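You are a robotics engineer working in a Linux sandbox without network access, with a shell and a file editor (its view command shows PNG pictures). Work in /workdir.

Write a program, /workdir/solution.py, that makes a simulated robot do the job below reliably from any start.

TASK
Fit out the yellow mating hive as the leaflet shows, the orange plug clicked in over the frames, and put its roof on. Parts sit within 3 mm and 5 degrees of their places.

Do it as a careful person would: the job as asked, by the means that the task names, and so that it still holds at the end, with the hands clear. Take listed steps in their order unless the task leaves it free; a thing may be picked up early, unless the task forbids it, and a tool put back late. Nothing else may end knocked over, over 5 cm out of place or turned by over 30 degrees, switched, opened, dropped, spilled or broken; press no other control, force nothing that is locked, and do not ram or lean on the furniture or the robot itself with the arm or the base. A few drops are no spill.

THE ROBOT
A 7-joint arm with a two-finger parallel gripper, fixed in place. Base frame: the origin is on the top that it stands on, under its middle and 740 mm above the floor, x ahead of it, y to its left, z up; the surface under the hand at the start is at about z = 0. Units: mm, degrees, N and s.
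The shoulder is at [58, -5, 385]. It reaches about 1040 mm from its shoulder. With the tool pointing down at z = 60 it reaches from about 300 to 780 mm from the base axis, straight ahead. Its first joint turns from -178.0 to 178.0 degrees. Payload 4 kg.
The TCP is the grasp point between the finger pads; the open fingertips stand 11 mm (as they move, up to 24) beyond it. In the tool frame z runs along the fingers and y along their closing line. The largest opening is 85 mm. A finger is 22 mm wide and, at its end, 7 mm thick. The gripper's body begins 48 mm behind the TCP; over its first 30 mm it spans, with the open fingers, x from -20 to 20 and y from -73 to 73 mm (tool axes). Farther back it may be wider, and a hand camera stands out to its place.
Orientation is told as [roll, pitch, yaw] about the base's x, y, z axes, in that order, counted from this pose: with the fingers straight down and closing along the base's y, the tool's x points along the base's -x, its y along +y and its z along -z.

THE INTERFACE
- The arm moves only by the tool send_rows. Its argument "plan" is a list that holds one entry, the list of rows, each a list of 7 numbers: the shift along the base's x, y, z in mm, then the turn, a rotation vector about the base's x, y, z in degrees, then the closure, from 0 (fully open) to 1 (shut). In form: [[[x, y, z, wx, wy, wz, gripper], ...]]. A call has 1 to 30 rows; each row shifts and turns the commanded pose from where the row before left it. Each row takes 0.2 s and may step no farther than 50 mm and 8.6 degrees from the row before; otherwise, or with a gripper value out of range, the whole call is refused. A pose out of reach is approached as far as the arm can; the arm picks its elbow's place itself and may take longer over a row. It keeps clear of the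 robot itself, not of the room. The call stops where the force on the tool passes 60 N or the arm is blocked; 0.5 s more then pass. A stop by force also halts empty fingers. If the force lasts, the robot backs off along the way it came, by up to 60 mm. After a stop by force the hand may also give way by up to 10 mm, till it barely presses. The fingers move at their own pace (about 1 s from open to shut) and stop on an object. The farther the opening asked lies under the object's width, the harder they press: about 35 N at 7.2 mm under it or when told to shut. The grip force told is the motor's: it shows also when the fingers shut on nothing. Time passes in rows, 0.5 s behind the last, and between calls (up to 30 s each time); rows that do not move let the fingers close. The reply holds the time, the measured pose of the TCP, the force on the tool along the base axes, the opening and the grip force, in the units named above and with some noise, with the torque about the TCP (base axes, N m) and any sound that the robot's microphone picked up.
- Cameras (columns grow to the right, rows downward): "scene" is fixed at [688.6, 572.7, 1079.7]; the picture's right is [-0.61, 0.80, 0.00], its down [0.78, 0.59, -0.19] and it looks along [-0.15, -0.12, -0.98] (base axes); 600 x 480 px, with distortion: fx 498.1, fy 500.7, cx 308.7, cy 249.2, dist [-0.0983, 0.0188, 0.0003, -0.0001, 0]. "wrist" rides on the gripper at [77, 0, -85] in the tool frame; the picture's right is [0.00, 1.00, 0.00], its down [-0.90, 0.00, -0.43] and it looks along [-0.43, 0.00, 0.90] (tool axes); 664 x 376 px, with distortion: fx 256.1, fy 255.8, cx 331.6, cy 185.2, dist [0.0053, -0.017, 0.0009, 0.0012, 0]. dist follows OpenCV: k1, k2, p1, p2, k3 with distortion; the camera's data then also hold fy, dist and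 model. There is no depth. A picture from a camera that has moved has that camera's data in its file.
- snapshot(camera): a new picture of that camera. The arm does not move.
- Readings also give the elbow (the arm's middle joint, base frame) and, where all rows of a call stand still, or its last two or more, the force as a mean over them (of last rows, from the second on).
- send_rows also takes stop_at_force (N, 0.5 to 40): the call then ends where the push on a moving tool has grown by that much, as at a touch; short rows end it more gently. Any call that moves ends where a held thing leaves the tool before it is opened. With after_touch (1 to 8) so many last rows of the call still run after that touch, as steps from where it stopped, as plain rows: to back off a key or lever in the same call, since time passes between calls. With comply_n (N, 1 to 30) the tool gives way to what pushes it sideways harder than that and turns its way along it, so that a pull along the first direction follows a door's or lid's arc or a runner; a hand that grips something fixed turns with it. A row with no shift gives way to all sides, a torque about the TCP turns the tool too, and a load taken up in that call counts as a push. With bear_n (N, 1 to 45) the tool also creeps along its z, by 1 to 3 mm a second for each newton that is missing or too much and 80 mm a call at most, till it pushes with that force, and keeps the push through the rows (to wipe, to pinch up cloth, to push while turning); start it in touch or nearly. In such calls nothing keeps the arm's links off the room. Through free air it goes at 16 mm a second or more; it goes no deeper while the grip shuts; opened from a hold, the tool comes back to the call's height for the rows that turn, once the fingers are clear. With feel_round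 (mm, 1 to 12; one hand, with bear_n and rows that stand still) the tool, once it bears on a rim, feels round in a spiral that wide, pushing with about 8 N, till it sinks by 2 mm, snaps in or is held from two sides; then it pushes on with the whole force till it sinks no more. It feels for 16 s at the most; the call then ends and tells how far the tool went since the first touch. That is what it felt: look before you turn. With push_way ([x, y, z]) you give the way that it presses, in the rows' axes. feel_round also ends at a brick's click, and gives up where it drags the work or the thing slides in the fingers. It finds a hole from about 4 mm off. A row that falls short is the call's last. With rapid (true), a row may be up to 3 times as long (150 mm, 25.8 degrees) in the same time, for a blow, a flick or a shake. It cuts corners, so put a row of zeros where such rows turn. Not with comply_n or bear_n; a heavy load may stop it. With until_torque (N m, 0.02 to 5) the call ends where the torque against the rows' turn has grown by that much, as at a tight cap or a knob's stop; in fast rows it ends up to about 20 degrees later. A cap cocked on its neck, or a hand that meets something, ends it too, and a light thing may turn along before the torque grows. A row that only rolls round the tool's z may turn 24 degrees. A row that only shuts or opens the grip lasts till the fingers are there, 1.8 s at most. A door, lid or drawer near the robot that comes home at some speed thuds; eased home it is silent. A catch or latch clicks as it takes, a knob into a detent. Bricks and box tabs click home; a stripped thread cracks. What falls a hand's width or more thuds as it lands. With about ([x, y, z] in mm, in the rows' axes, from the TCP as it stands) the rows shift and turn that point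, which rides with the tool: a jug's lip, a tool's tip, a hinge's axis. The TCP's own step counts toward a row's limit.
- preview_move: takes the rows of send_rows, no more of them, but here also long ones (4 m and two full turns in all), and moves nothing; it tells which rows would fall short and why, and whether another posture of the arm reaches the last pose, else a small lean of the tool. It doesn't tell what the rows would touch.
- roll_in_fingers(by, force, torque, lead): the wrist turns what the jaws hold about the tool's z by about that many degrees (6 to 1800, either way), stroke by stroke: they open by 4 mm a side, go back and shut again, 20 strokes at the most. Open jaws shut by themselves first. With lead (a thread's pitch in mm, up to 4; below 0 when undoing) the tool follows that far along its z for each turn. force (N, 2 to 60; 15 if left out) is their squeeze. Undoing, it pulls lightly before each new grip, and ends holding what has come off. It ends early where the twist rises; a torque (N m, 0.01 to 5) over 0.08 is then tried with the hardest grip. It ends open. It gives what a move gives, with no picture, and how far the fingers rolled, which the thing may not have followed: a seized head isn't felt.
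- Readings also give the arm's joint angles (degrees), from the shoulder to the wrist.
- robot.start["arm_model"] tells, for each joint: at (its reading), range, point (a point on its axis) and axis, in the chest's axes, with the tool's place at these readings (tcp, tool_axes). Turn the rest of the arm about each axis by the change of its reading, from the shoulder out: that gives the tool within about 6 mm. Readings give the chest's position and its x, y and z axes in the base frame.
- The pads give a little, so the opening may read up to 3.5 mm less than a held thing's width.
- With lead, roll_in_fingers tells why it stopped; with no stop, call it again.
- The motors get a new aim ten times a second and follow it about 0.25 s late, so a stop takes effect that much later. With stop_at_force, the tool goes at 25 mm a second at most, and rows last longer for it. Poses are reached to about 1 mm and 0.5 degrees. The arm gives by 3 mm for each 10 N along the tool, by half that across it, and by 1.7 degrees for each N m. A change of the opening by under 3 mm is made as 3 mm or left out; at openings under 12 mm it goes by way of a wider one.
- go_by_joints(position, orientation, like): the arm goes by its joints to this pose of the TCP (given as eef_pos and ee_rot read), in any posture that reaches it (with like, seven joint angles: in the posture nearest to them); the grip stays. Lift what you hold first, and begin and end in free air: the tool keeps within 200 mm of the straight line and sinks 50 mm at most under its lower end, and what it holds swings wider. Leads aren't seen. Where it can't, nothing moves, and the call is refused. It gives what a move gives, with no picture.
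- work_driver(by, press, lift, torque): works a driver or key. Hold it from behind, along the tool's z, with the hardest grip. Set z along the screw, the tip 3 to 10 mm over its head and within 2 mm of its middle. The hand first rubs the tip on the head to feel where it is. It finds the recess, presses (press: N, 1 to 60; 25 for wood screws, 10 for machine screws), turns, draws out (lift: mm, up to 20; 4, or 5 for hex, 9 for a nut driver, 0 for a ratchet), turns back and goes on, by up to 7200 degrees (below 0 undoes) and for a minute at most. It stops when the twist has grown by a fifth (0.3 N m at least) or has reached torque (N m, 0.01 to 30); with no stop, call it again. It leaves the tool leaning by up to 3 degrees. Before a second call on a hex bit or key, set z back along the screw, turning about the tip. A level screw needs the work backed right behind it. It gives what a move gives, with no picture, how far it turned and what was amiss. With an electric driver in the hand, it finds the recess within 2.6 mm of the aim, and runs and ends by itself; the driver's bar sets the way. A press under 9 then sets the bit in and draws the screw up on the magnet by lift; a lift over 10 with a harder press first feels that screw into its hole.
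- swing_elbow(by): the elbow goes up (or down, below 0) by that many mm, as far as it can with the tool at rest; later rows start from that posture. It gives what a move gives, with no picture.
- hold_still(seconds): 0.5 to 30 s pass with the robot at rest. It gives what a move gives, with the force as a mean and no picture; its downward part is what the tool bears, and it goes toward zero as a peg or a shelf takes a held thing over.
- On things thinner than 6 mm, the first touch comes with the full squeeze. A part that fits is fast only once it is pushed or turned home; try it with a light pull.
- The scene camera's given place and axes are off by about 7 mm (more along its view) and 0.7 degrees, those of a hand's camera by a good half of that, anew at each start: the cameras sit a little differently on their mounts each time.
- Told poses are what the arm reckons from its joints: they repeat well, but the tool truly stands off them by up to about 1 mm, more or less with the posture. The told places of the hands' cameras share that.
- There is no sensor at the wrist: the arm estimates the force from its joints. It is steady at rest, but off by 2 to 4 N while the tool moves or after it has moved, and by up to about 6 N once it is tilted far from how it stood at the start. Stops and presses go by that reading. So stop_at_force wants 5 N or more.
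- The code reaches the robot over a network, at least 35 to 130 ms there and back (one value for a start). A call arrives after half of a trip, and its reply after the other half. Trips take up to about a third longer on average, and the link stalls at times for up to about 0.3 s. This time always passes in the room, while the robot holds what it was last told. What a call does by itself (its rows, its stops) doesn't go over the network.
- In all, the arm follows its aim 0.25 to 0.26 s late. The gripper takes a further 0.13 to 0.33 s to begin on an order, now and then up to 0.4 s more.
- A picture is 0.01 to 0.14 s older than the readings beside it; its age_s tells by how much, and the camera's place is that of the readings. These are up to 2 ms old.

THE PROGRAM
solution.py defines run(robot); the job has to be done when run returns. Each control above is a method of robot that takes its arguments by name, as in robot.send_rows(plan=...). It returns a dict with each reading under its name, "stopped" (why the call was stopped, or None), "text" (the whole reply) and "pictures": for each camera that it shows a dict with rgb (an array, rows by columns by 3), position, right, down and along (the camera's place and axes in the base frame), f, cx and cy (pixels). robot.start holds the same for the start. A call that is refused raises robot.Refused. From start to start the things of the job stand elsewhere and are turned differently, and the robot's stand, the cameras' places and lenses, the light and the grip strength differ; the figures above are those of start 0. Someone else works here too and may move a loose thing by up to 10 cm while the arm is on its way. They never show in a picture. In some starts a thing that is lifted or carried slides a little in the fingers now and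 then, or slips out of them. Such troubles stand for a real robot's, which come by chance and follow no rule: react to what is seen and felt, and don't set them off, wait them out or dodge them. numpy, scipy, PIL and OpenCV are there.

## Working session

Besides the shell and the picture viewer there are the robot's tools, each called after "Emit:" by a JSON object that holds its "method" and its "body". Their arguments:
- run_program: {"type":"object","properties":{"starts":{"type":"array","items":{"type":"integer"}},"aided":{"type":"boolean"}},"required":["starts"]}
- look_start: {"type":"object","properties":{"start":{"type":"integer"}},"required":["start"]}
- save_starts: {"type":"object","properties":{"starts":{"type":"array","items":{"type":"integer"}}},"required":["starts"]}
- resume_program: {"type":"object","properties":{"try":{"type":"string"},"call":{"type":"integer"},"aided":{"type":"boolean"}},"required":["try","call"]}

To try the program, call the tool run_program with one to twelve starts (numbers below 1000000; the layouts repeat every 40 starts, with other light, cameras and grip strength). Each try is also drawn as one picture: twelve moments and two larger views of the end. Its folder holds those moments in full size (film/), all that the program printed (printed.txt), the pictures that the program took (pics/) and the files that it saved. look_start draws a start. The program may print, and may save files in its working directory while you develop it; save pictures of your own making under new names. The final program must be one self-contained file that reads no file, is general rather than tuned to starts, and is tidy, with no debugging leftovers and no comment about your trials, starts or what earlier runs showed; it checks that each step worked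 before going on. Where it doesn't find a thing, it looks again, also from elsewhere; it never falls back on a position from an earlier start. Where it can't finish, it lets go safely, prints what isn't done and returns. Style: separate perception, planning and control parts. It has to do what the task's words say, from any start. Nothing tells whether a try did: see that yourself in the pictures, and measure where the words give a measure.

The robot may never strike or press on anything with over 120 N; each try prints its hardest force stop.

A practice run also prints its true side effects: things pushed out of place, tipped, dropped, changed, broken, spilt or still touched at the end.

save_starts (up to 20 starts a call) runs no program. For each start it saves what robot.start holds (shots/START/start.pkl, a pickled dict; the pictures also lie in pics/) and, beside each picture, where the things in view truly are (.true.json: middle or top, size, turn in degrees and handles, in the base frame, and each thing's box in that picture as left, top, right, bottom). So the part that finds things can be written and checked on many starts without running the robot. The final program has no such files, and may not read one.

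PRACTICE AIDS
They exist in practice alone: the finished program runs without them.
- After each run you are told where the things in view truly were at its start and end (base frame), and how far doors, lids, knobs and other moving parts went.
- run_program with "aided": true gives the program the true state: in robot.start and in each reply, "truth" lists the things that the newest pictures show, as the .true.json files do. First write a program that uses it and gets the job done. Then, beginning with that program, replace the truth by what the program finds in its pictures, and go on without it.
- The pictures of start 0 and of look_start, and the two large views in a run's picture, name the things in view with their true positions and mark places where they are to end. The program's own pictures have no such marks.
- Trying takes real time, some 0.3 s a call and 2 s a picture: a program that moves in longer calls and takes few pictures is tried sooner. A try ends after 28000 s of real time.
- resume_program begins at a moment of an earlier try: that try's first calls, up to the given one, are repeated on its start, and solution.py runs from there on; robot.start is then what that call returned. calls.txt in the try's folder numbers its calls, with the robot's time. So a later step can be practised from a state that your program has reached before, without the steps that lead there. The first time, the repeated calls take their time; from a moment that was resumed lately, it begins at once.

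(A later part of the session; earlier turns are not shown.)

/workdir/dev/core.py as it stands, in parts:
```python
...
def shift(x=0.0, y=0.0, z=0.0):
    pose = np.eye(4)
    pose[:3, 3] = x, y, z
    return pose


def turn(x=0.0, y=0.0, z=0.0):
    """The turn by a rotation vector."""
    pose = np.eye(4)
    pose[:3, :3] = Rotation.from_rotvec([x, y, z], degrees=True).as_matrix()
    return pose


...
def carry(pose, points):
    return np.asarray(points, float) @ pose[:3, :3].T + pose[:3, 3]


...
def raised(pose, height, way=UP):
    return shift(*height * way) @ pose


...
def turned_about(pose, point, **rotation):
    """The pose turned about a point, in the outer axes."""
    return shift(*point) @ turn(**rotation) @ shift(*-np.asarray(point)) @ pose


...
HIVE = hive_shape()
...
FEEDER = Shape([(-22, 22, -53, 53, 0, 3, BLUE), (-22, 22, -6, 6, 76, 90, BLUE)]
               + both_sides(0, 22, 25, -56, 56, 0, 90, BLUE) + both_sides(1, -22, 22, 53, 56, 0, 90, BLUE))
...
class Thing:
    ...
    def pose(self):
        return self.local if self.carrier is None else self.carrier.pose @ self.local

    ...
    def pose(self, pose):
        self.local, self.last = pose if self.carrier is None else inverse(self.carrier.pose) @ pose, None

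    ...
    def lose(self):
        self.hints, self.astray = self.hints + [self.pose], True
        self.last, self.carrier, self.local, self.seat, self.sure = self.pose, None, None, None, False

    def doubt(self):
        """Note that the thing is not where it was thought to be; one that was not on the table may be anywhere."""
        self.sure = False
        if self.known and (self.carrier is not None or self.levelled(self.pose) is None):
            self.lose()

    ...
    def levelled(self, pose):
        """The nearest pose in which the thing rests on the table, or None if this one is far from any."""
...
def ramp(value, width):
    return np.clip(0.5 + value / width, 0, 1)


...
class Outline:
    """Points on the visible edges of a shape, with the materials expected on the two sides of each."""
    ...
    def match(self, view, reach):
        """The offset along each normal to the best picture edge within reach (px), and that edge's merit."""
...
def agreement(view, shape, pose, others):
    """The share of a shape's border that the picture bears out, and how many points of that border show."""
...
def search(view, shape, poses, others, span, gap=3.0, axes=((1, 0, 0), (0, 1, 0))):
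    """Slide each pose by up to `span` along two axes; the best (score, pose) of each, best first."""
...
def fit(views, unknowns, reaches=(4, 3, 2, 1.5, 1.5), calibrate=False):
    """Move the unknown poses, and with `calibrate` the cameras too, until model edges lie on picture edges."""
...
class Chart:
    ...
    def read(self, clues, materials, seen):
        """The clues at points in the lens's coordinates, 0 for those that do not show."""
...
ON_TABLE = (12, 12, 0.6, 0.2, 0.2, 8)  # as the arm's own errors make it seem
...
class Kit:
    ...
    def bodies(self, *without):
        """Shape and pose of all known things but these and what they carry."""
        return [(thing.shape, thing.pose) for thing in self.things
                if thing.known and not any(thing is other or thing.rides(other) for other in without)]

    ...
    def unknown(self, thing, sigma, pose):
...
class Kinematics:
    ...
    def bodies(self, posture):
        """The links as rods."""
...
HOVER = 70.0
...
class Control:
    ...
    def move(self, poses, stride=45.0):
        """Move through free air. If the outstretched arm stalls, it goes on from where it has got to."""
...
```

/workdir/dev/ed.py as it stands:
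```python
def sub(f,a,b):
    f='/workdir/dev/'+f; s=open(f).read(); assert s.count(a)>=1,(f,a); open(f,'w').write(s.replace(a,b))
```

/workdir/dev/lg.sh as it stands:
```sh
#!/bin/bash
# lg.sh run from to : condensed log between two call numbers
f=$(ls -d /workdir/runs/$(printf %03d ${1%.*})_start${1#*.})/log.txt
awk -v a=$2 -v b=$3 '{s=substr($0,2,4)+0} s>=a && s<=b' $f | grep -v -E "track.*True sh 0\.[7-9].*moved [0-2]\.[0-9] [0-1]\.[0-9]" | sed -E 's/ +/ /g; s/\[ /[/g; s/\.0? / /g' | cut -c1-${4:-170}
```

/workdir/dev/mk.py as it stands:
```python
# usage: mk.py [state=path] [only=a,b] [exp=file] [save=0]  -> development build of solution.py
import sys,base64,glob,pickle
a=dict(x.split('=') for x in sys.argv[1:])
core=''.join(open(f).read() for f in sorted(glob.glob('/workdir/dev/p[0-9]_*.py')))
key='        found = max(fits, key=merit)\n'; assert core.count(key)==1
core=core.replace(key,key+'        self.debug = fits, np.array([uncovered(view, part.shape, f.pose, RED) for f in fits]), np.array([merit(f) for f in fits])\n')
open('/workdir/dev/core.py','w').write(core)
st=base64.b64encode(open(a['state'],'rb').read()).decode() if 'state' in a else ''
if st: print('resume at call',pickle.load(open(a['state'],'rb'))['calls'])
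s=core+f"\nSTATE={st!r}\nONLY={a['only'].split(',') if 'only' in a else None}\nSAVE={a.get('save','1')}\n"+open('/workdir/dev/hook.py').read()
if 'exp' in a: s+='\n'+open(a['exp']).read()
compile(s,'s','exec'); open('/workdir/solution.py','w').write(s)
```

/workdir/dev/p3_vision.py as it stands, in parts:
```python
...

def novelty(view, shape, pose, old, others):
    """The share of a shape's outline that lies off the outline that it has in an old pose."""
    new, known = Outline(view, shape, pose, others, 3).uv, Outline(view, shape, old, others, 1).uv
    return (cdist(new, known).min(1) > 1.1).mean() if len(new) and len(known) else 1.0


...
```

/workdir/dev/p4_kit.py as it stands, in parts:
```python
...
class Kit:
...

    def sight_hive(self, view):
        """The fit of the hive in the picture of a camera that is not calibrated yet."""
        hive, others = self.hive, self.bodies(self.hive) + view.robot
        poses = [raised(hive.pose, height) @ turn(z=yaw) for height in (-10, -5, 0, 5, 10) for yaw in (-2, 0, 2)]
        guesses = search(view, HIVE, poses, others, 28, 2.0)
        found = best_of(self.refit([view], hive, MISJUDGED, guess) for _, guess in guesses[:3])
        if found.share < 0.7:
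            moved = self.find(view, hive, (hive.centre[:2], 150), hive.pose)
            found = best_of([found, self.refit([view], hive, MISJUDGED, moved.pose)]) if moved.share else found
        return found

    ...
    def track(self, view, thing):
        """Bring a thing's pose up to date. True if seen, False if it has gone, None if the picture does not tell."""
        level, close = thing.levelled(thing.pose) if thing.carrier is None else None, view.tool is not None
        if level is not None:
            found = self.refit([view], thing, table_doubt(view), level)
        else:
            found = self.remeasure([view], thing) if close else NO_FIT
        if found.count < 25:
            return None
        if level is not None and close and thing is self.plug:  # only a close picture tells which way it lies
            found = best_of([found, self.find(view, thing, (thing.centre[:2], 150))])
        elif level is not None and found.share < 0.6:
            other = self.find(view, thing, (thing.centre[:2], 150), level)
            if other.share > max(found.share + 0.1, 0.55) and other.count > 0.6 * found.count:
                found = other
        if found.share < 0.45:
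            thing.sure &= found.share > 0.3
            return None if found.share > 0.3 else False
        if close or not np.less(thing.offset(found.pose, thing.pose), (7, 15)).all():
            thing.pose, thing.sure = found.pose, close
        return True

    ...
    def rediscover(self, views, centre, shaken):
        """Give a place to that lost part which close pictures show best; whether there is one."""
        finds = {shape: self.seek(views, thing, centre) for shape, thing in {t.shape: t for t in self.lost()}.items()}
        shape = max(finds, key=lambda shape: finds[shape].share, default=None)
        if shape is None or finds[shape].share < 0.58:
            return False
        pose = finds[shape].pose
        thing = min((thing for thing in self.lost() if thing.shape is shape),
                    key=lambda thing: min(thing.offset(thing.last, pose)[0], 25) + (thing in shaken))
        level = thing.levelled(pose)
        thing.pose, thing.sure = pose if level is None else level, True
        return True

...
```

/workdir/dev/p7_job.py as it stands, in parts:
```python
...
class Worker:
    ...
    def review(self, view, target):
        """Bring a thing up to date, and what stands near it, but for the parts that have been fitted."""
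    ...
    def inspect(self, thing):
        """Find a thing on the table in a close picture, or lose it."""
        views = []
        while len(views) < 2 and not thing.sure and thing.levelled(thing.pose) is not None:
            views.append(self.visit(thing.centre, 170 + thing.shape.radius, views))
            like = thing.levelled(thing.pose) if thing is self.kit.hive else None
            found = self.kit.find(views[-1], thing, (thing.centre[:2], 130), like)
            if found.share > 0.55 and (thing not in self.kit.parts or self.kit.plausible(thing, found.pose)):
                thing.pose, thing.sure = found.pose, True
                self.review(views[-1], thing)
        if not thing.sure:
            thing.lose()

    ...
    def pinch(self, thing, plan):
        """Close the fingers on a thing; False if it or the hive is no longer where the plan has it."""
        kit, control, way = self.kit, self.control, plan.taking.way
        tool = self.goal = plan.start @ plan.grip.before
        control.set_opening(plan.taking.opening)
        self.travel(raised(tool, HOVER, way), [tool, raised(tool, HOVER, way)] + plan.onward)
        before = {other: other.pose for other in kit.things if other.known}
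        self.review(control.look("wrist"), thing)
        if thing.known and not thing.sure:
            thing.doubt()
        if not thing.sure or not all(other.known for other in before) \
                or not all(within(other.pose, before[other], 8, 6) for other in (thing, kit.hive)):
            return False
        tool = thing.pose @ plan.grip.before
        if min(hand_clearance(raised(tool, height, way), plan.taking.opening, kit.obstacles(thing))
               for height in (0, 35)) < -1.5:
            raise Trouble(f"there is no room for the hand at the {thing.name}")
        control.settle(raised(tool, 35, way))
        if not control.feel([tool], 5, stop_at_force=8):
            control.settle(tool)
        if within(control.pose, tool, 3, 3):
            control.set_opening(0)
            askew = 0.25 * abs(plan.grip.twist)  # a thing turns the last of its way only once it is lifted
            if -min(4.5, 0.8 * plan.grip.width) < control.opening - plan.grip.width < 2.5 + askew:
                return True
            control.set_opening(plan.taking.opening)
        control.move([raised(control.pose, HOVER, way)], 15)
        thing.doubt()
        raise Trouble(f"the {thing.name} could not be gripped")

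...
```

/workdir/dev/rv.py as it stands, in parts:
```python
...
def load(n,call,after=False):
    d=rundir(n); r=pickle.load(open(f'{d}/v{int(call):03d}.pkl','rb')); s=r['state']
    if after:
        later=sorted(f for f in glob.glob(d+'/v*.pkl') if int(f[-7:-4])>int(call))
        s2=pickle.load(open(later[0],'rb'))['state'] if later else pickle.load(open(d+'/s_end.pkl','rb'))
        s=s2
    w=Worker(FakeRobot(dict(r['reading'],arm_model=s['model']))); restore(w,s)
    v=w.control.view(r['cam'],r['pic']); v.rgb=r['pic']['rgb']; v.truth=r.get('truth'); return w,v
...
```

```bash
cd /workdir/dev; export OMP_NUM_THREADS=1; python rv.py 34.82 2 4 feeder 80 119r 123r 126r 126a 158r 189r 204r 204a && echo ok; cat > t47.py <<'E'
from rv import *
import re
FL=shift(*FEEDER.centre)@turn(x=180)@shift(*-FEEDER.centre)
def creases(view,pose,others):
    o=Outline(view,FEEDER,pose,others,2.5); off,merit=o.match(view,2); m=~o.border
    good=ramp(merit-.25,.25)*ramp(1.3-np.abs(off),.8)
    return m.sum(),good[m].sum()
for d in sorted(glob.glob('/workdir/runs/03[24]_start*'))+sorted(glob.glob('/workdir/runs/027_start*')):
    s=d.split('start')[-1]; run=int(d.split('/')[-1][:3])
    if not os.path.exists(d+'/log.txt'): continue
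    L=open(d+'/log.txt').read(); out=[]
    for c in sorted(set(int(x) for x in re.findall(r'\[\s*(\d+)[^\n]*(?:find feeder W|seek feeder)',L)))[:7]:
        w,v=load(f'{run}.{s}',c,True); k=w.kit; t=k.feeder
        tr=[x for x in v.truth if 'feeder' in x['name']]
        if not t.known or not tr: continue
        o=k.bodies(t)+v.robot; a,b=creases(v,t.pose,o),creases(v,t.pose@FL,o)
        out.append(f"{c} tilt {np.degrees(np.arccos(t.pose[2,2])):.0f}/{tr[0]['tilt']} {a[1]:.0f}/{a[0]} vs {b[1]:.0f}/{b[0]}")
    print(run,s,' | '.join(out))
E
python t47.py
```

```text
ok
32 53 
32 60 94 tilt 0/0 276/321 vs 45/45
32 64 98 tilt 0/0 287/333 vs 34/41 | 123 tilt 180/0 16/18 vs 222/267 | 156 tilt 90/90 84/98 vs 31/32 | 190 tilt 0/0 314/350 vs 0/0
32 65 92 tilt 0/0 282/311 vs 45/45
32 66 65 tilt 0/0 229/249 vs 0/0
32 67 92 tilt 0/0 299/325 vs 0/0
32 68 
32 69 
32 70 96 tilt 0/0 289/333 vs 0/0
32 72 97 tilt 0/0 313/335 vs 0/0
32 74 242 tilt 0/0 256/324 vs 0/0 | 437 tilt 0/0 78/126 vs 0/0
32 75 96 tilt 0/0 258/342 vs 0/0
34 77 112 tilt 0/0 306/325 vs 0/0 | 134 tilt 0/0 314/332 vs 0/0
34 78 109 tilt 0/0 311/331 vs 0/0
34 79 111 tilt 0/0 304/332 vs 0/0
34 80 98 tilt 0/0 304/330 vs 0/0
34 81 65 tilt 0/0 319/337 vs 0/0
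34 82 99 tilt 0/0 296/326 vs 0/0 | 126 tilt 180/0 36/38 vs 206/248 | 158 tilt 90/90 27/28 vs 48/65 | 204 tilt 0/180 119/315 vs 30/47 | 236 tilt 0/180 118/338 vs 0/0
34 83 96 tilt 0/0 344/352 vs 0/0
34 84 95 tilt 0/0 265/325 vs 0/0
34 85 94 tilt 0/0 293/337 vs 0/0
34 86 115 tilt 0/0 324/343 vs 0/0
34 87 64 tilt 0/0 325/345 vs 0/0 | 90 tilt 180/0 31/37 vs 220/249 | 122 tilt 90/90 0/0 vs 0/0 | 153 tilt 0/0 317/343 vs 0/0
27 40 102 tilt 0/0 322/341 vs 0/0
27 43 94 tilt 0/0 301/331 vs 0/0
27 47 65 tilt 0/0 243/332 vs 0/0
27 48 63 tilt 0/0 274/328 vs 0/0
27 50 64 tilt 0/0 294/329 vs 0/0 | 90 tilt 180/0 35/37 vs 209/248 | 120 tilt 90/90 0/0 vs 0/0 | 151 tilt 0/0 303/326 vs 0/0 | 203 tilt 90/90 38/58 vs 38/58 | 224 tilt 90/90 89/89 vs 80/91
27 51 
27 52 99 tilt 0/0 339/353 vs 0/0
27 58 95 tilt 0/0 281/343 vs 0/0
27 59 100 tilt 0/0 321/347 vs 0/0
27 61 64 tilt 0/0 296/324 vs 45/46 | 84 tilt 0/0 307/326 vs 0/0
27 62 
27 63 90 tilt 0/0 306/335 vs 0/0
```

View /workdir/view/a.png

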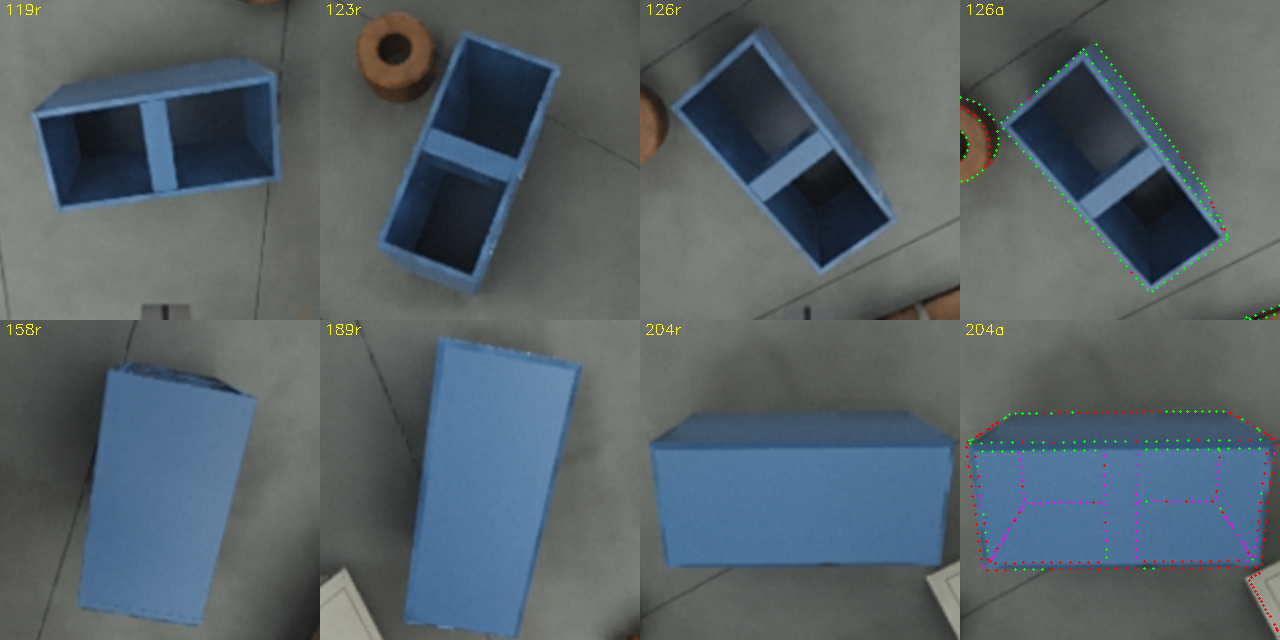

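```bash
cd /workdir/dev; export OMP_NUM_THREADS=1; cat > t47.py <<'E'
from rv import *
import re
FL=shift(*FEEDER.centre)@turn(x=180)@shift(*-FEEDER.centre)
def creases(view,pose,others):
    o=Outline(view,FEEDER,pose,others,2.5)
    if len(o.uv)<3: return 0,0
    off,merit=o.match(view,2); m=~o.border
    good=ramp(merit-.25,.25)*ramp(1.3-np.abs(off),.8)
    return m.sum(),good[m].sum()
rows=[]
for d in sorted(glob.glob('/workdir/runs/03[24]_start*'))+sorted(glob.glob('/workdir/runs/027_start*')):
    s=d.split('start')[-1]; run=int(d.split('/')[-1][:3])
    if not os.path.exists(d+'/log.txt'): continue
    L=open(d+'/log.txt').read()
    for c in sorted(set(int(x) for x in re.findall(r'\[\s*(\d+)[^\n]*(?:track feeder W True)',L))):
        try: w,v=load(f'{run}.{s}',c,True)
        except Exception: continue
        k=w.kit; t=k.feeder
        tr=[x for x in v.truth if 'feeder' in x['name']]
        if not t.known or not tr or t.carrier is k.hand or np.linalg.norm(np.array(tr[0]['centre'])-t.centre)>5: continue
        o=k.bodies(t)+v.robot; a,b=creases(v,t.pose,o),creases(v,t.pose@FL,o)
        tilt=np.degrees(np.arccos(np.clip(t.pose[2,2],-1,1)))
        rows.append((a[1]-.5*a[0]-(b[1]-.5*b[0]),run,int(s),c,tilt,tr[0]['tilt'],a[1],a[0],b[1],b[0],t.carrier is k.hive))
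R=np.array(sorted(rows)); ok=np.abs(R[:,4]-R[:,5])<20
print(len(R)); print(R[ok][:14]); print(R[~ok][[0,1,-3,-2,-1]])
E
python t47.py
```

```text
147
[[-16.45  27.    50.   208.    89.96  90.    67.67 167.    24.62  48.     0.  ]
 [ -2.6   34.    82.   158.    90.19  90.    27.1   28.    48.2   65.     0.  ]
 [  0.    27.    50.   120.    90.    90.     0.     0.     0.     0.     0.  ]
 [  0.    34.    87.   122.    90.01  90.     0.     0.     0.     0.     0.  ]
 [  0.16  27.    51.    35.     0.02   0.    14.73  16.    14.57  16.     0.  ]
 [  4.65  32.    53.    71.     0.07   0.    33.58  41.    23.93  31.     0.  ]
 [  8.93  32.    69.   109.     0.02   0.    68.94  93.    50.52  74.     0.  ]
 [  9.65  27.    50.   224.    89.7   90.    89.    89.    80.35  91.     0.  ]
 [ 19.6   32.    64.   156.    89.9   90.    83.55  98.    30.95  32.     0.  ]
 [ 22.85  27.    62.    61.     0.22   0.   181.87 252.   110.02 154.     0.  ]
 [ 27.93  27.    51.    32.     0.11   0.   126.79 145.    57.86  63.     0.  ]
 [ 29.42  32.    53.    74.     0.14   0.   110.72 135.    31.8   36.     0.  ]
 [ 37.33  27.    62.   139.     0.01   0.   162.33 250.     0.     0.     1.  ]
 [ 42.1   27.    62.    23.     0.14   0.   142.1  179.    21.    21.     0.  ]]
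[[-129.7    34.     82.    460.      0.41  180.     68.33  333.     64.52   66.      0.  ]
 [-127.94   34.     82.    391.      0.24  180.     70.56  334.     65.     67.      0.  ]
 [ -41.78   34.     82.    315.      0.05  180.    148.72  331.     51.     52.      0.  ]
 [ -38.13   34.     82.    337.      0.19  180.    140.26  312.     45.88   47.      0.  ]
 [ -16.32   34.     82.    425.      0.03  180.     72.18  177.      0.      0.      0.  ]]
```

```bash
cd /workdir/dev; export OMP_NUM_THREADS=1; python - <<'E'
from ed import sub
sub('p3_vision.py','''def novelty(view''','''def creasing(view, shape, pose, others):
    """By how many points the picture bears out more than half of the edges inside a shape's border."""
    outline = Outline(view, shape, pose, others, spacing=2.5)
    if outline.border.all():
        return 0.0
    offset, merit = outline.match(view, 2)
    return (ramp(merit - 0.25, 0.25) * ramp(1.3 - np.abs(offset), 0.8) - 0.5)[~outline.border].sum()


def novelty(view''')
sub('p4_kit.py','''    def sight_hive(self, view):
''','''    def way_up(self, views, thing, pose):
        """The feeder has the same border when turned over: it lies as before, unless its inner edges deny that."""
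        if thing is not self.feeder:
            return pose
        poses, before = [pose, pose @ turned_about(np.eye(4), FEEDER.centre, x=180)], thing.last
        kept, turned = sorted(poses, key=lambda pose: -pose[:3, 2] @ (thing.pose if thing.known else before)[:3, 2])
        gain = sum(sign * creasing(view, FEEDER, pose, self.bodies(thing) + view.robot)
                   for view in views if view.tool is not None for sign, pose in ((1, turned), (-1, kept)))
        return turned if gain > 15 else kept

    def sight_hive(self, view):
''')
sub('p4_kit.py','''        poses, before = [pose, pose @ turned_about(np.eye(4), FEEDER.centre, x=180)], thing.last
        kept, turned = sorted(poses, key=lambda pose: -pose[:3, 2] @ (thing.pose if thing.known else before)[:3, 2])
''','''        kept, turned = pose, pose @ turned_about(np.eye(4), FEEDER.centre, x=180)
        if pose[:3, 2] @ (thing.pose if thing.known else thing.last)[:3, 2] < 0:
            kept, turned = turned, kept
''')
sub('p4_kit.py','''            thing.pose, thing.sure = found.pose, close
''','''            thing.pose, thing.sure = self.way_up([view], thing, found.pose), close
''')
sub('p4_kit.py','''        level = thing.levelled(pose)
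        thing.pose, thing.sure = pose if level is None else level, True
''','''        pose = self.way_up(views, thing, pose)
        level = thing.levelled(pose)
        thing.pose, thing.sure = pose if level is None else level, True
''')
sub('p7_job.py','''                thing.pose, thing.sure = found.pose, True
                self.review(views[-1], thing)
''','''                thing.pose, thing.sure = self.kit.way_up(views, thing, found.pose), True
                self.review(views[-1], thing)
''')
sub('p7_job.py','''        control.move([raised(control.pose, HOVER, way)], 15)
        thing.doubt()
''','''        control.move([raised(control.pose, HOVER, way)], 15)
        thing.lose() if thing.astray else thing.doubt()
''')
E
python lint.py; python mk.py; for s in 77:25:50 77:118:135 80:355:375 78:575:640; do IFS=: read a b c <<<$s; ./lg.sh 34.$a $b $c 170 | grep -v "track hive W True" | head -32; echo; done
```

```text
unused def run
2760 lines; long: [] triple blank 0
[25 51s] track gate W None sh 0.32 n 153 moved 0 0 TRUE[-1.2 -0.2 -6.5] 
[25 51s] track frame 1 W True sh 0.66 n 48 moved 2.2 0.7 local [-60.8 1.9 94.7 0.3 -0.6 0.2] TRUE[-0.2 -1 0.5] 
[25 51s] track frame 2 W True sh 0.53 n 40 moved 1.4 1.4 local [-21.8 0.6 94.8 0.1 -1.2 0.7] TRUE[-1.1 -1.8 0.4] 
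[29 55s] ! send_rows {'stop_at_force': 8} stopped in row 7: touch [] F [1.0, -0.1, 0.4] z 44.2
[30 59s] > doubt gate
[30 59s] TROUBLE the gate could not be gripped
[33 61s] > inspect gate
[36 64s] find gate W sh 0.95 n 150 [222.1 430 3.7] 
[36 64s] track frame 2 W True sh 0.66 n 247 moved 0.9 1.2 local [-20.4 0.4 94.6 -0.3 -0.3 0.1] TRUE[-0.9 -1 0.8] 
[36 64s] plan gate None 
[36 64s] stage gate cost 12.9 w50 gc1.6 tw0 open 68/62 way [0 0 1.] tilt 26->26 entry 30 (2.0s)
[36 64s] > pinch gate
[42 74s] track frame 2 W None sh 0.40 n 55 moved 0 0 local [-20.4 0.4 94.6 -0.3 -0.3 0.1] TRUE[0.4 -0.5 -0.2] 
[42 74s] track frame 3 W True sh 0.64 n 215 moved 1.7 0.8 local [19.7 1.6 94.5 0.2 -0.2 -0.6] TRUE[0.4 0.6 -0.1] 
[50 84s] set_opening width 50 F [0.1, 0.9, 3.6] 

[125 185s] set_opening width 0 F [0.6, 0.1, 0.5] 
[127 188s] > doubt feeder
[127 188s] TROUBLE the feeder could not be gripped
[130 190s] track feeder S False sh 0.05 n 66 moved 0 0 TRUE[34.8 -70.2 -0.3] 
[130 190s] find feeder S sh 0.81 n 33 [617.9 230.5 56 ] 
[130 190s] > inspect feeder
[134 195s] find feeder W sh 0.96 n 132 [627.4 229.3 45.5] 
[134 195s] track leaflet W True sh 0.77 n 88 moved 4 0.1 TRUE[1.5 -19.1 1.1] 
[134 195s] plan feeder cost 2 w12 gc0.8 tw0 open 30/24 way [0 0 1.] tilt 15->15 entry 116 
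[134 195s] > pinch feeder

[364 485s] set_opening width 0 F [-1.8, 0.9, 5.3] 
[366 490s] > doubt crown board
[366 490s] TROUBLE the crown board could not be gripped
[369 493s] track crown board S True sh 0.30 n 180 moved 82.4 1.2 TRUE[-1.4 0.5 -0 ] 
[369 493s] > inspect crown board
[373 497s] find crown board W sh 0.96 n 345 [899 258.6 12 ] 
[373 497s] plan crown board cost 3.1 w76 gc1.3 tw0 open 85/85 way [0 0 1.] tilt 35->35 entry 25 
[373 497s] > pinch crown board

[576 758s] ! send_rows {'stop_at_force': 7} stopped in row 12: touch [] F [-0.5, -3.3, -5.5] z 182.0
[578 762s] gauge roof True pick 0 sh 0.96 dpart [0.1 0 -0 0 -0 -0 ] in hive [-0.1 -0.1 113 -0.3 -0.3 0.1] TRUE[0.2 -0.3 0 ] 
[578 762s] track hive W None sh 0.00 n 0 moved 0 0 TRUE[-0.8 -4.3 0 ] 
[581 765s] gauge roof True pick 0 sh 0.95 dpart [0 -0 0 0 -0 0.] in hive [-0.5 0.8 125.7 0.1 -0.3 0.5] TRUE[0.9 -1 0.3] 
[581 765s] track hive W None sh 0.00 n 0 moved 0 0 TRUE[-0.8 -4.3 0 ] 
[587 770s] gauge roof True pick 0 sh 0.95 dpart [0 0 0 0 -0 -0.] in hive [0.3 -0.4 137.5 -0.2 -0 -0 ] TRUE[0.1 -0.7 0.5] 
[587 770s] track hive W None sh 0.00 n 0 moved 0 0 TRUE[-0.8 -4.3 0 ] 
[592 774s] ! send_rows {'stop_at_force': 7} stopped in row 13: touch [] F [-1.0, -3.4, -5.7] z 182.9
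[594 778s] gauge roof True pick 0 sh 0.95 dpart [0.2 0 -0.1 0 -0.1 -0 ] in hive [0.1 0.1 113.5 -0.1 0.1 -0.1] TRUE[0.8 0 -0.5] 
[594 778s] track hive W None sh 0.00 n 0 moved 0 0 TRUE[-0.8 -4.3 0 ] 
[597 780s] gauge roof True pick 0 sh 0.95 dpart [0 -0 0 0 0 0.] in hive [-0.6 0 125.1 -0.1 0.2 -0.1] TRUE[0.3 -0.5 -0.1] 
[597 780s] track hive W None sh 0.00 n 0 moved 0 0 TRUE[-0.8 -4.3 0 ] 
[600 784s] TROUBLE the roof does not go in
[601 785s] > lay_down 
[606 796s] gauge roof True pick 0 sh 0.93 dpart [0.1 0.2 0.2 0.2 -0.1 -0.1] in hive [140.9 249.6 30.4 0.1 -0.8 -128.5] TRUE[0.1 0.3 0.6] 
[616 809s] > inspect roof
[619 813s] find roof W sh 0.96 n 329 [781.9 527.6 30.7] 
[619 813s] plan roof cost 5.9 w18 gc2.4 tw12 open 78/30 way [0 0 1.] tilt 50->50 entry 45 
[619 813s] > pinch roof
[622 819s] swing [-0.1 -0 -0.2 -0.1 0.6 0.1 -0.1]
[633 842s] set_opening width 18.1 F [1.9, -0.4, 1.9] 
[634 844s] > insert roof
```

```bash
cd /workdir/dev; ./lg.sh 34.78 455 530 150 | head -50; echo; ./lg.sh 34.77 12 25 170
```

```text
[459 616s] feel off [0.6 1.3 3.4 -0.1 -0.2 -0.2] slack 50 
[462 618s] ! send_rows {} ['heard: snap'] F [-2.0, -6.1, 14.0] z 153.0
[464 623s] > verify crown board
[467 626s] == roof cpu 91
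[469 628s] > inspect roof
[473 632s] find roof W sh 0.96 n 349 [783.4 528.5 30.9] 
[473 632s] plan roof cost 4 w18 gc0.8 tw0 open 36/30 way [0 0 1.] tilt 50->50 entry 45 
[473 632s] > pinch roof
[486 654s] set_opening width 18.1 F [2.8, 1.4, 0.1] 
[487 656s] > insert roof
[495 672s] gauge roof True pick 0 sh 0.98 dpart [-0.7 0.4 -0.4 0.4 -0 0.3] in hive [-1.2 -130.2 146 0.1 0.4 0.4] TRUE[-0 0.8 -1.5] 
[495 672s] track hive W True sh 0.95 n 114 moved 4.8 0.3 TRUE[-0.9 -4.2 -0 ] 
[500 676s] gauge roof True pick 0 sh 0.96 dpart [-0.5 0.1 -0.1 0 -0.2 0.1] in hive [-0.1 -129.7 146.4 0 -0.3 0.1] TRUE[0.3 -0.2 -1.4] 
[506 687s] gauge roof True pick 0 sh 0.95 dpart [-0.2 0 -0.3 0 -0.1 0 ] in hive [-2.1 -0.3 137.8 -0.1 -0.1 0.3] TRUE[0.5 -0.7 -0.8] 
[506 687s] track hive W None sh 0.00 n 0 moved 0 0 TRUE[-0.8 -4.3 0 ] 
[507 688s] feel off [-1.4 2 0.6 -0.2 -0.1 0.2] slack 72 
[512 692s] ! send_rows {'stop_at_force': 7} stopped in row 12: touch [] F [-0.5, -2.3, -2.9] z 182.8
[514 696s] gauge roof True pick 0 sh 0.96 dpart [0.1 0 -0.2 -0 -0.2 -0 ] in hive [0.2 -0.7 113 -0.1 -0.2 0.3] TRUE[0.5 0.4 -0 ] 
[514 696s] track hive W None sh 0.00 n 0 moved 0 0 TRUE[-0.8 -4.3 0 ] 
[517 699s] gauge roof True pick 0 sh 0.95 dpart [-0 0 -0.1 0 -0 0 ] in hive [-0.4 -0.6 124.8 -0 -0.1 0.3] TRUE[0.8 -0.1 -0.8] 
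[517 699s] track hive W None sh 0.00 n 0 moved 0 0 TRUE[-0.8 -4.3 0 ] 
[523 704s] gauge roof True pick 0 sh 0.96 dpart [-0 0 -0 0 -0 0.] in hive [-0 0 137.5 -0.2 0.1 -0 ] TRUE[0.9 -0.1 -0.5] 
[523 704s] track hive W None sh 0.00 n 0 moved 0 0 TRUE[-0.8 -4.3 0 ] 
[528 708s] ! send_rows {'stop_at_force': 7} stopped in row 14: touch [] F [-1.6, -2.9, -5.4] z 181.7
[530 713s] gauge roof True pick 0 sh 0.95 dpart [0 -0 0 -0 -0.1 0 ] in hive [0.9 -0.7 112.3 -0.4 -0.1 -0 ] TRUE[1 -0 -0.3] 
[530 713s] track hive W None sh 0.00 n 0 moved 0 0 TRUE[-0.8 -4.3 0 ] 

[13 26s] == gate cpu 11
[15 28s] > inspect gate
[18 32s] find gate W sh 0.70 n 200 [217.2 427.2 9.5] 
[18 32s] track rack W True sh 0.56 n 42 moved 3.2 0.3 
[18 32s] track frame 1 W None sh 0.63 n 16 moved 0 0 local [-60 0 94 0 0 0.] TRUE[-0 -0.7 0.2] 
[18 32s] plan gate cost 6.4 w26 gc1.5 tw0 open 44/38 way [0 0 1.] tilt 30->62 entry 95 (2.3s)
[18 32s] > pinch gate
[21 41s] swing [-2.7 0.2 -3.5 -0.2 1.1 0.1 -1 ]
[25 51s] track gate W None sh 0.32 n 153 moved 0 0 TRUE[-1.2 -0.2 -6.5] 
[25 51s] track frame 1 W True sh 0.66 n 48 moved 2.2 0.7 local [-60.8 1.9 94.7 0.3 -0.6 0.2] TRUE[-0.2 -1 0.5] 
[25 51s] track frame 2 W True sh 0.53 n 40 moved 1.4 1.4 local [-21.8 0.6 94.8 0.1 -1.2 0.7] TRUE[-1.1 -1.8 0.4] 
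```

```bash
cd /workdir/dev; export OMP_NUM_THREADS=1; cat > t48.py <<'E'
from rv import *
import re
rows=[]
for d in sorted(glob.glob('/workdir/runs/03[24]_start*'))+sorted(glob.glob('/workdir/runs/027_start*')):
    s=d.split('start')[-1]; run=int(d.split('/')[-1][:3])
    if not os.path.exists(d+'/log.txt'): continue
    L=open(d+'/log.txt').read()
    if '> insert roof' not in L: continue
    L=L[L.index('> insert roof'):]
    m=re.search(r'\[\s*(\d+)[^\n]*track hive W True',L)
    if not m: print(run,s,'no sight'); continue
    c=int(m.group(1)); w,v=load(f'{run}.{s}',c); k=w.kit; k.roof.local=load(f'{run}.{s}',c,True)[0].kit.roof.local
    tr=np.array([x for x in v.truth if 'mating' in x['name']][0]['centre']); t=k.hive; level=t.levelled(t.pose)
    er=(np.array([x for x in v.truth if 'roof' in x['name']][0]['centre'])-k.roof.centre)[:2]
    E=lambda P: np.linalg.norm((tr-carry(P,HIVE.centre))[:2]-er*0)
    out=[E(t.pose)]; sh=[]
    for sigma,reaches in ((ON_TABLE,(6,4,3,2,1.5)),(ON_TABLE,(2,1.5,1.5)),((1,1,.3,.1,.1,.4),(3,2,1.5)),((.5,.5,.3,.1,.1,.2),(3,2,1.5))):
        u=k.unknown(t,sigma,level); fit([v],[u],reaches); a,n=agreement(v,HIVE,u.pose,u.others+v.robot); out.append(E(u.pose)); sh.append(a)
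    rows.append(out); print(run,s,c,np.round(out,1),np.round(sh,2),n) if max(out)>2 else 0
R=np.array(rows); print(len(R),R.mean(0),R.max(0))
E
python t48.py
```

```text
32 65 531 [0.9 3.5 1.6 2.7 1.2] [0.95 0.94 0.95 0.93] 111
32 68 537 [0.7 2.2 2.2 1.1 0.8] [0.95 0.95 0.95 0.95] 114
34 78 495 [1.1 4.3 3.3 3.1 2.6] [0.95 0.95 0.95 0.95] 111
34 80 507 [0.8 2.3 2.3 2.  1.5] [0.95 0.95 0.95 0.95] 113
34 86 506 [0.5 2.4 2.4 2.1 1.7] [0.95 0.95 0.94 0.94] 113
27 40 594 [0.4 2.4 2.4 1.9 1.2] [0.95 0.95 0.95 0.95] 117
27 58 555 [2.5 1.4 1.4 1.6 1.9] [0.95 0.95 0.95 0.95] 113
27 59 516 [0.3 3.4 3.4 2.9 2. ] [0.94 0.94 0.94 0.94] 122
27 63 513 [0.3 2.3 2.3 2.  1.3] [0.95 0.95 0.95 0.95] 114
33 [0.7  1.55 1.46 1.24 0.96] [2.5  4.28 3.38 3.12 2.61]
```

```bash
cd /workdir/dev; cat > t49.py <<'E'
import re,glob,numpy as np,collections
D=collections.defaultdict(list)
for f in glob.glob('/workdir/runs/03[24]_start*/log.txt')+glob.glob('/workdir/runs/027_start*/log.txt'):
    step='';prev=None
    for l in open(f):
        m=re.search(r'\]  > (\w+) ?(\w*)',l)
        if m and m.group(1)!='doubt': step=m.group(1)+' '+(m.group(2) if m.group(1)=='insert' else '')
        m=re.search(r'track hive W True sh (\S+) n (\S+) moved (\S+) (\S+).*TRUE\[(.*?)\]',l)
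        if m:
            n=float(m.group(2)); e=np.linalg.norm(np.array(m.group(5).split(),float)[:2])
            if prev is not None and float(m.group(3))<7: D[step,min(int(n//75)*75,225)].append((prev,e))
            prev=e
for k in sorted(D):
    a=np.array(D[k])
    if len(a)>3: print(k,len(a),'before',a[:,0].mean().round(2),a[:,0].max().round(1),'after',a[:,1].mean().round(2),a[:,1].max().round(1))
E
python t49.py
```

```text
('examine ', 0) 7 before 2.14 2.8 after 1.95 2.8
('examine ', 75) 4 before 1.32 1.9 after 1.18 2.2
('examine ', 150) 8 before 1.29 2.6 after 1.35 2.6
('examine ', 225) 35 before 0.96 2.3 after 1.04 2.0
('insert crown', 0) 8 before 0.99 1.9 after 0.69 1.3
('insert crown', 75) 25 before 0.94 2.1 after 1.14 2.3
('insert crown', 150) 28 before 0.81 2.4 after 1.05 2.4
('insert crown', 225) 39 before 0.93 2.8 after 0.91 2.8
('insert excluder', 225) 103 before 0.85 2.6 after 0.84 2.6
('insert feeder', 150) 34 before 0.9 2.6 after 0.89 2.6
('insert feeder', 225) 72 before 0.81 2.4 after 0.8 2.2
('insert frame', 225) 423 before 0.82 2.7 after 0.8 2.7
('insert gate', 150) 5 before 0.75 1.6 after 0.66 1.1
('insert gate', 225) 105 before 0.86 2.2 after 0.86 2.1
('insert plug', 150) 95 before 0.87 4.0 after 0.94 4.0
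('insert plug', 225) 86 before 0.77 2.7 after 0.77 2.7
('insert roof', 75) 38 before 1.01 4.4 after 1.73 4.4
('inspect ', 225) 19 before 0.94 1.8 after 0.84 1.8
('pinch ', 225) 42 before 0.83 2.2 after 1.02 1.9
('verify ', 75) 15 before 0.99 2.2 after 1.35 2.5
('verify ', 150) 45 before 1.04 3.9 after 0.92 4.5
('verify ', 225) 328 before 0.87 4.5 after 0.79 2.7
```

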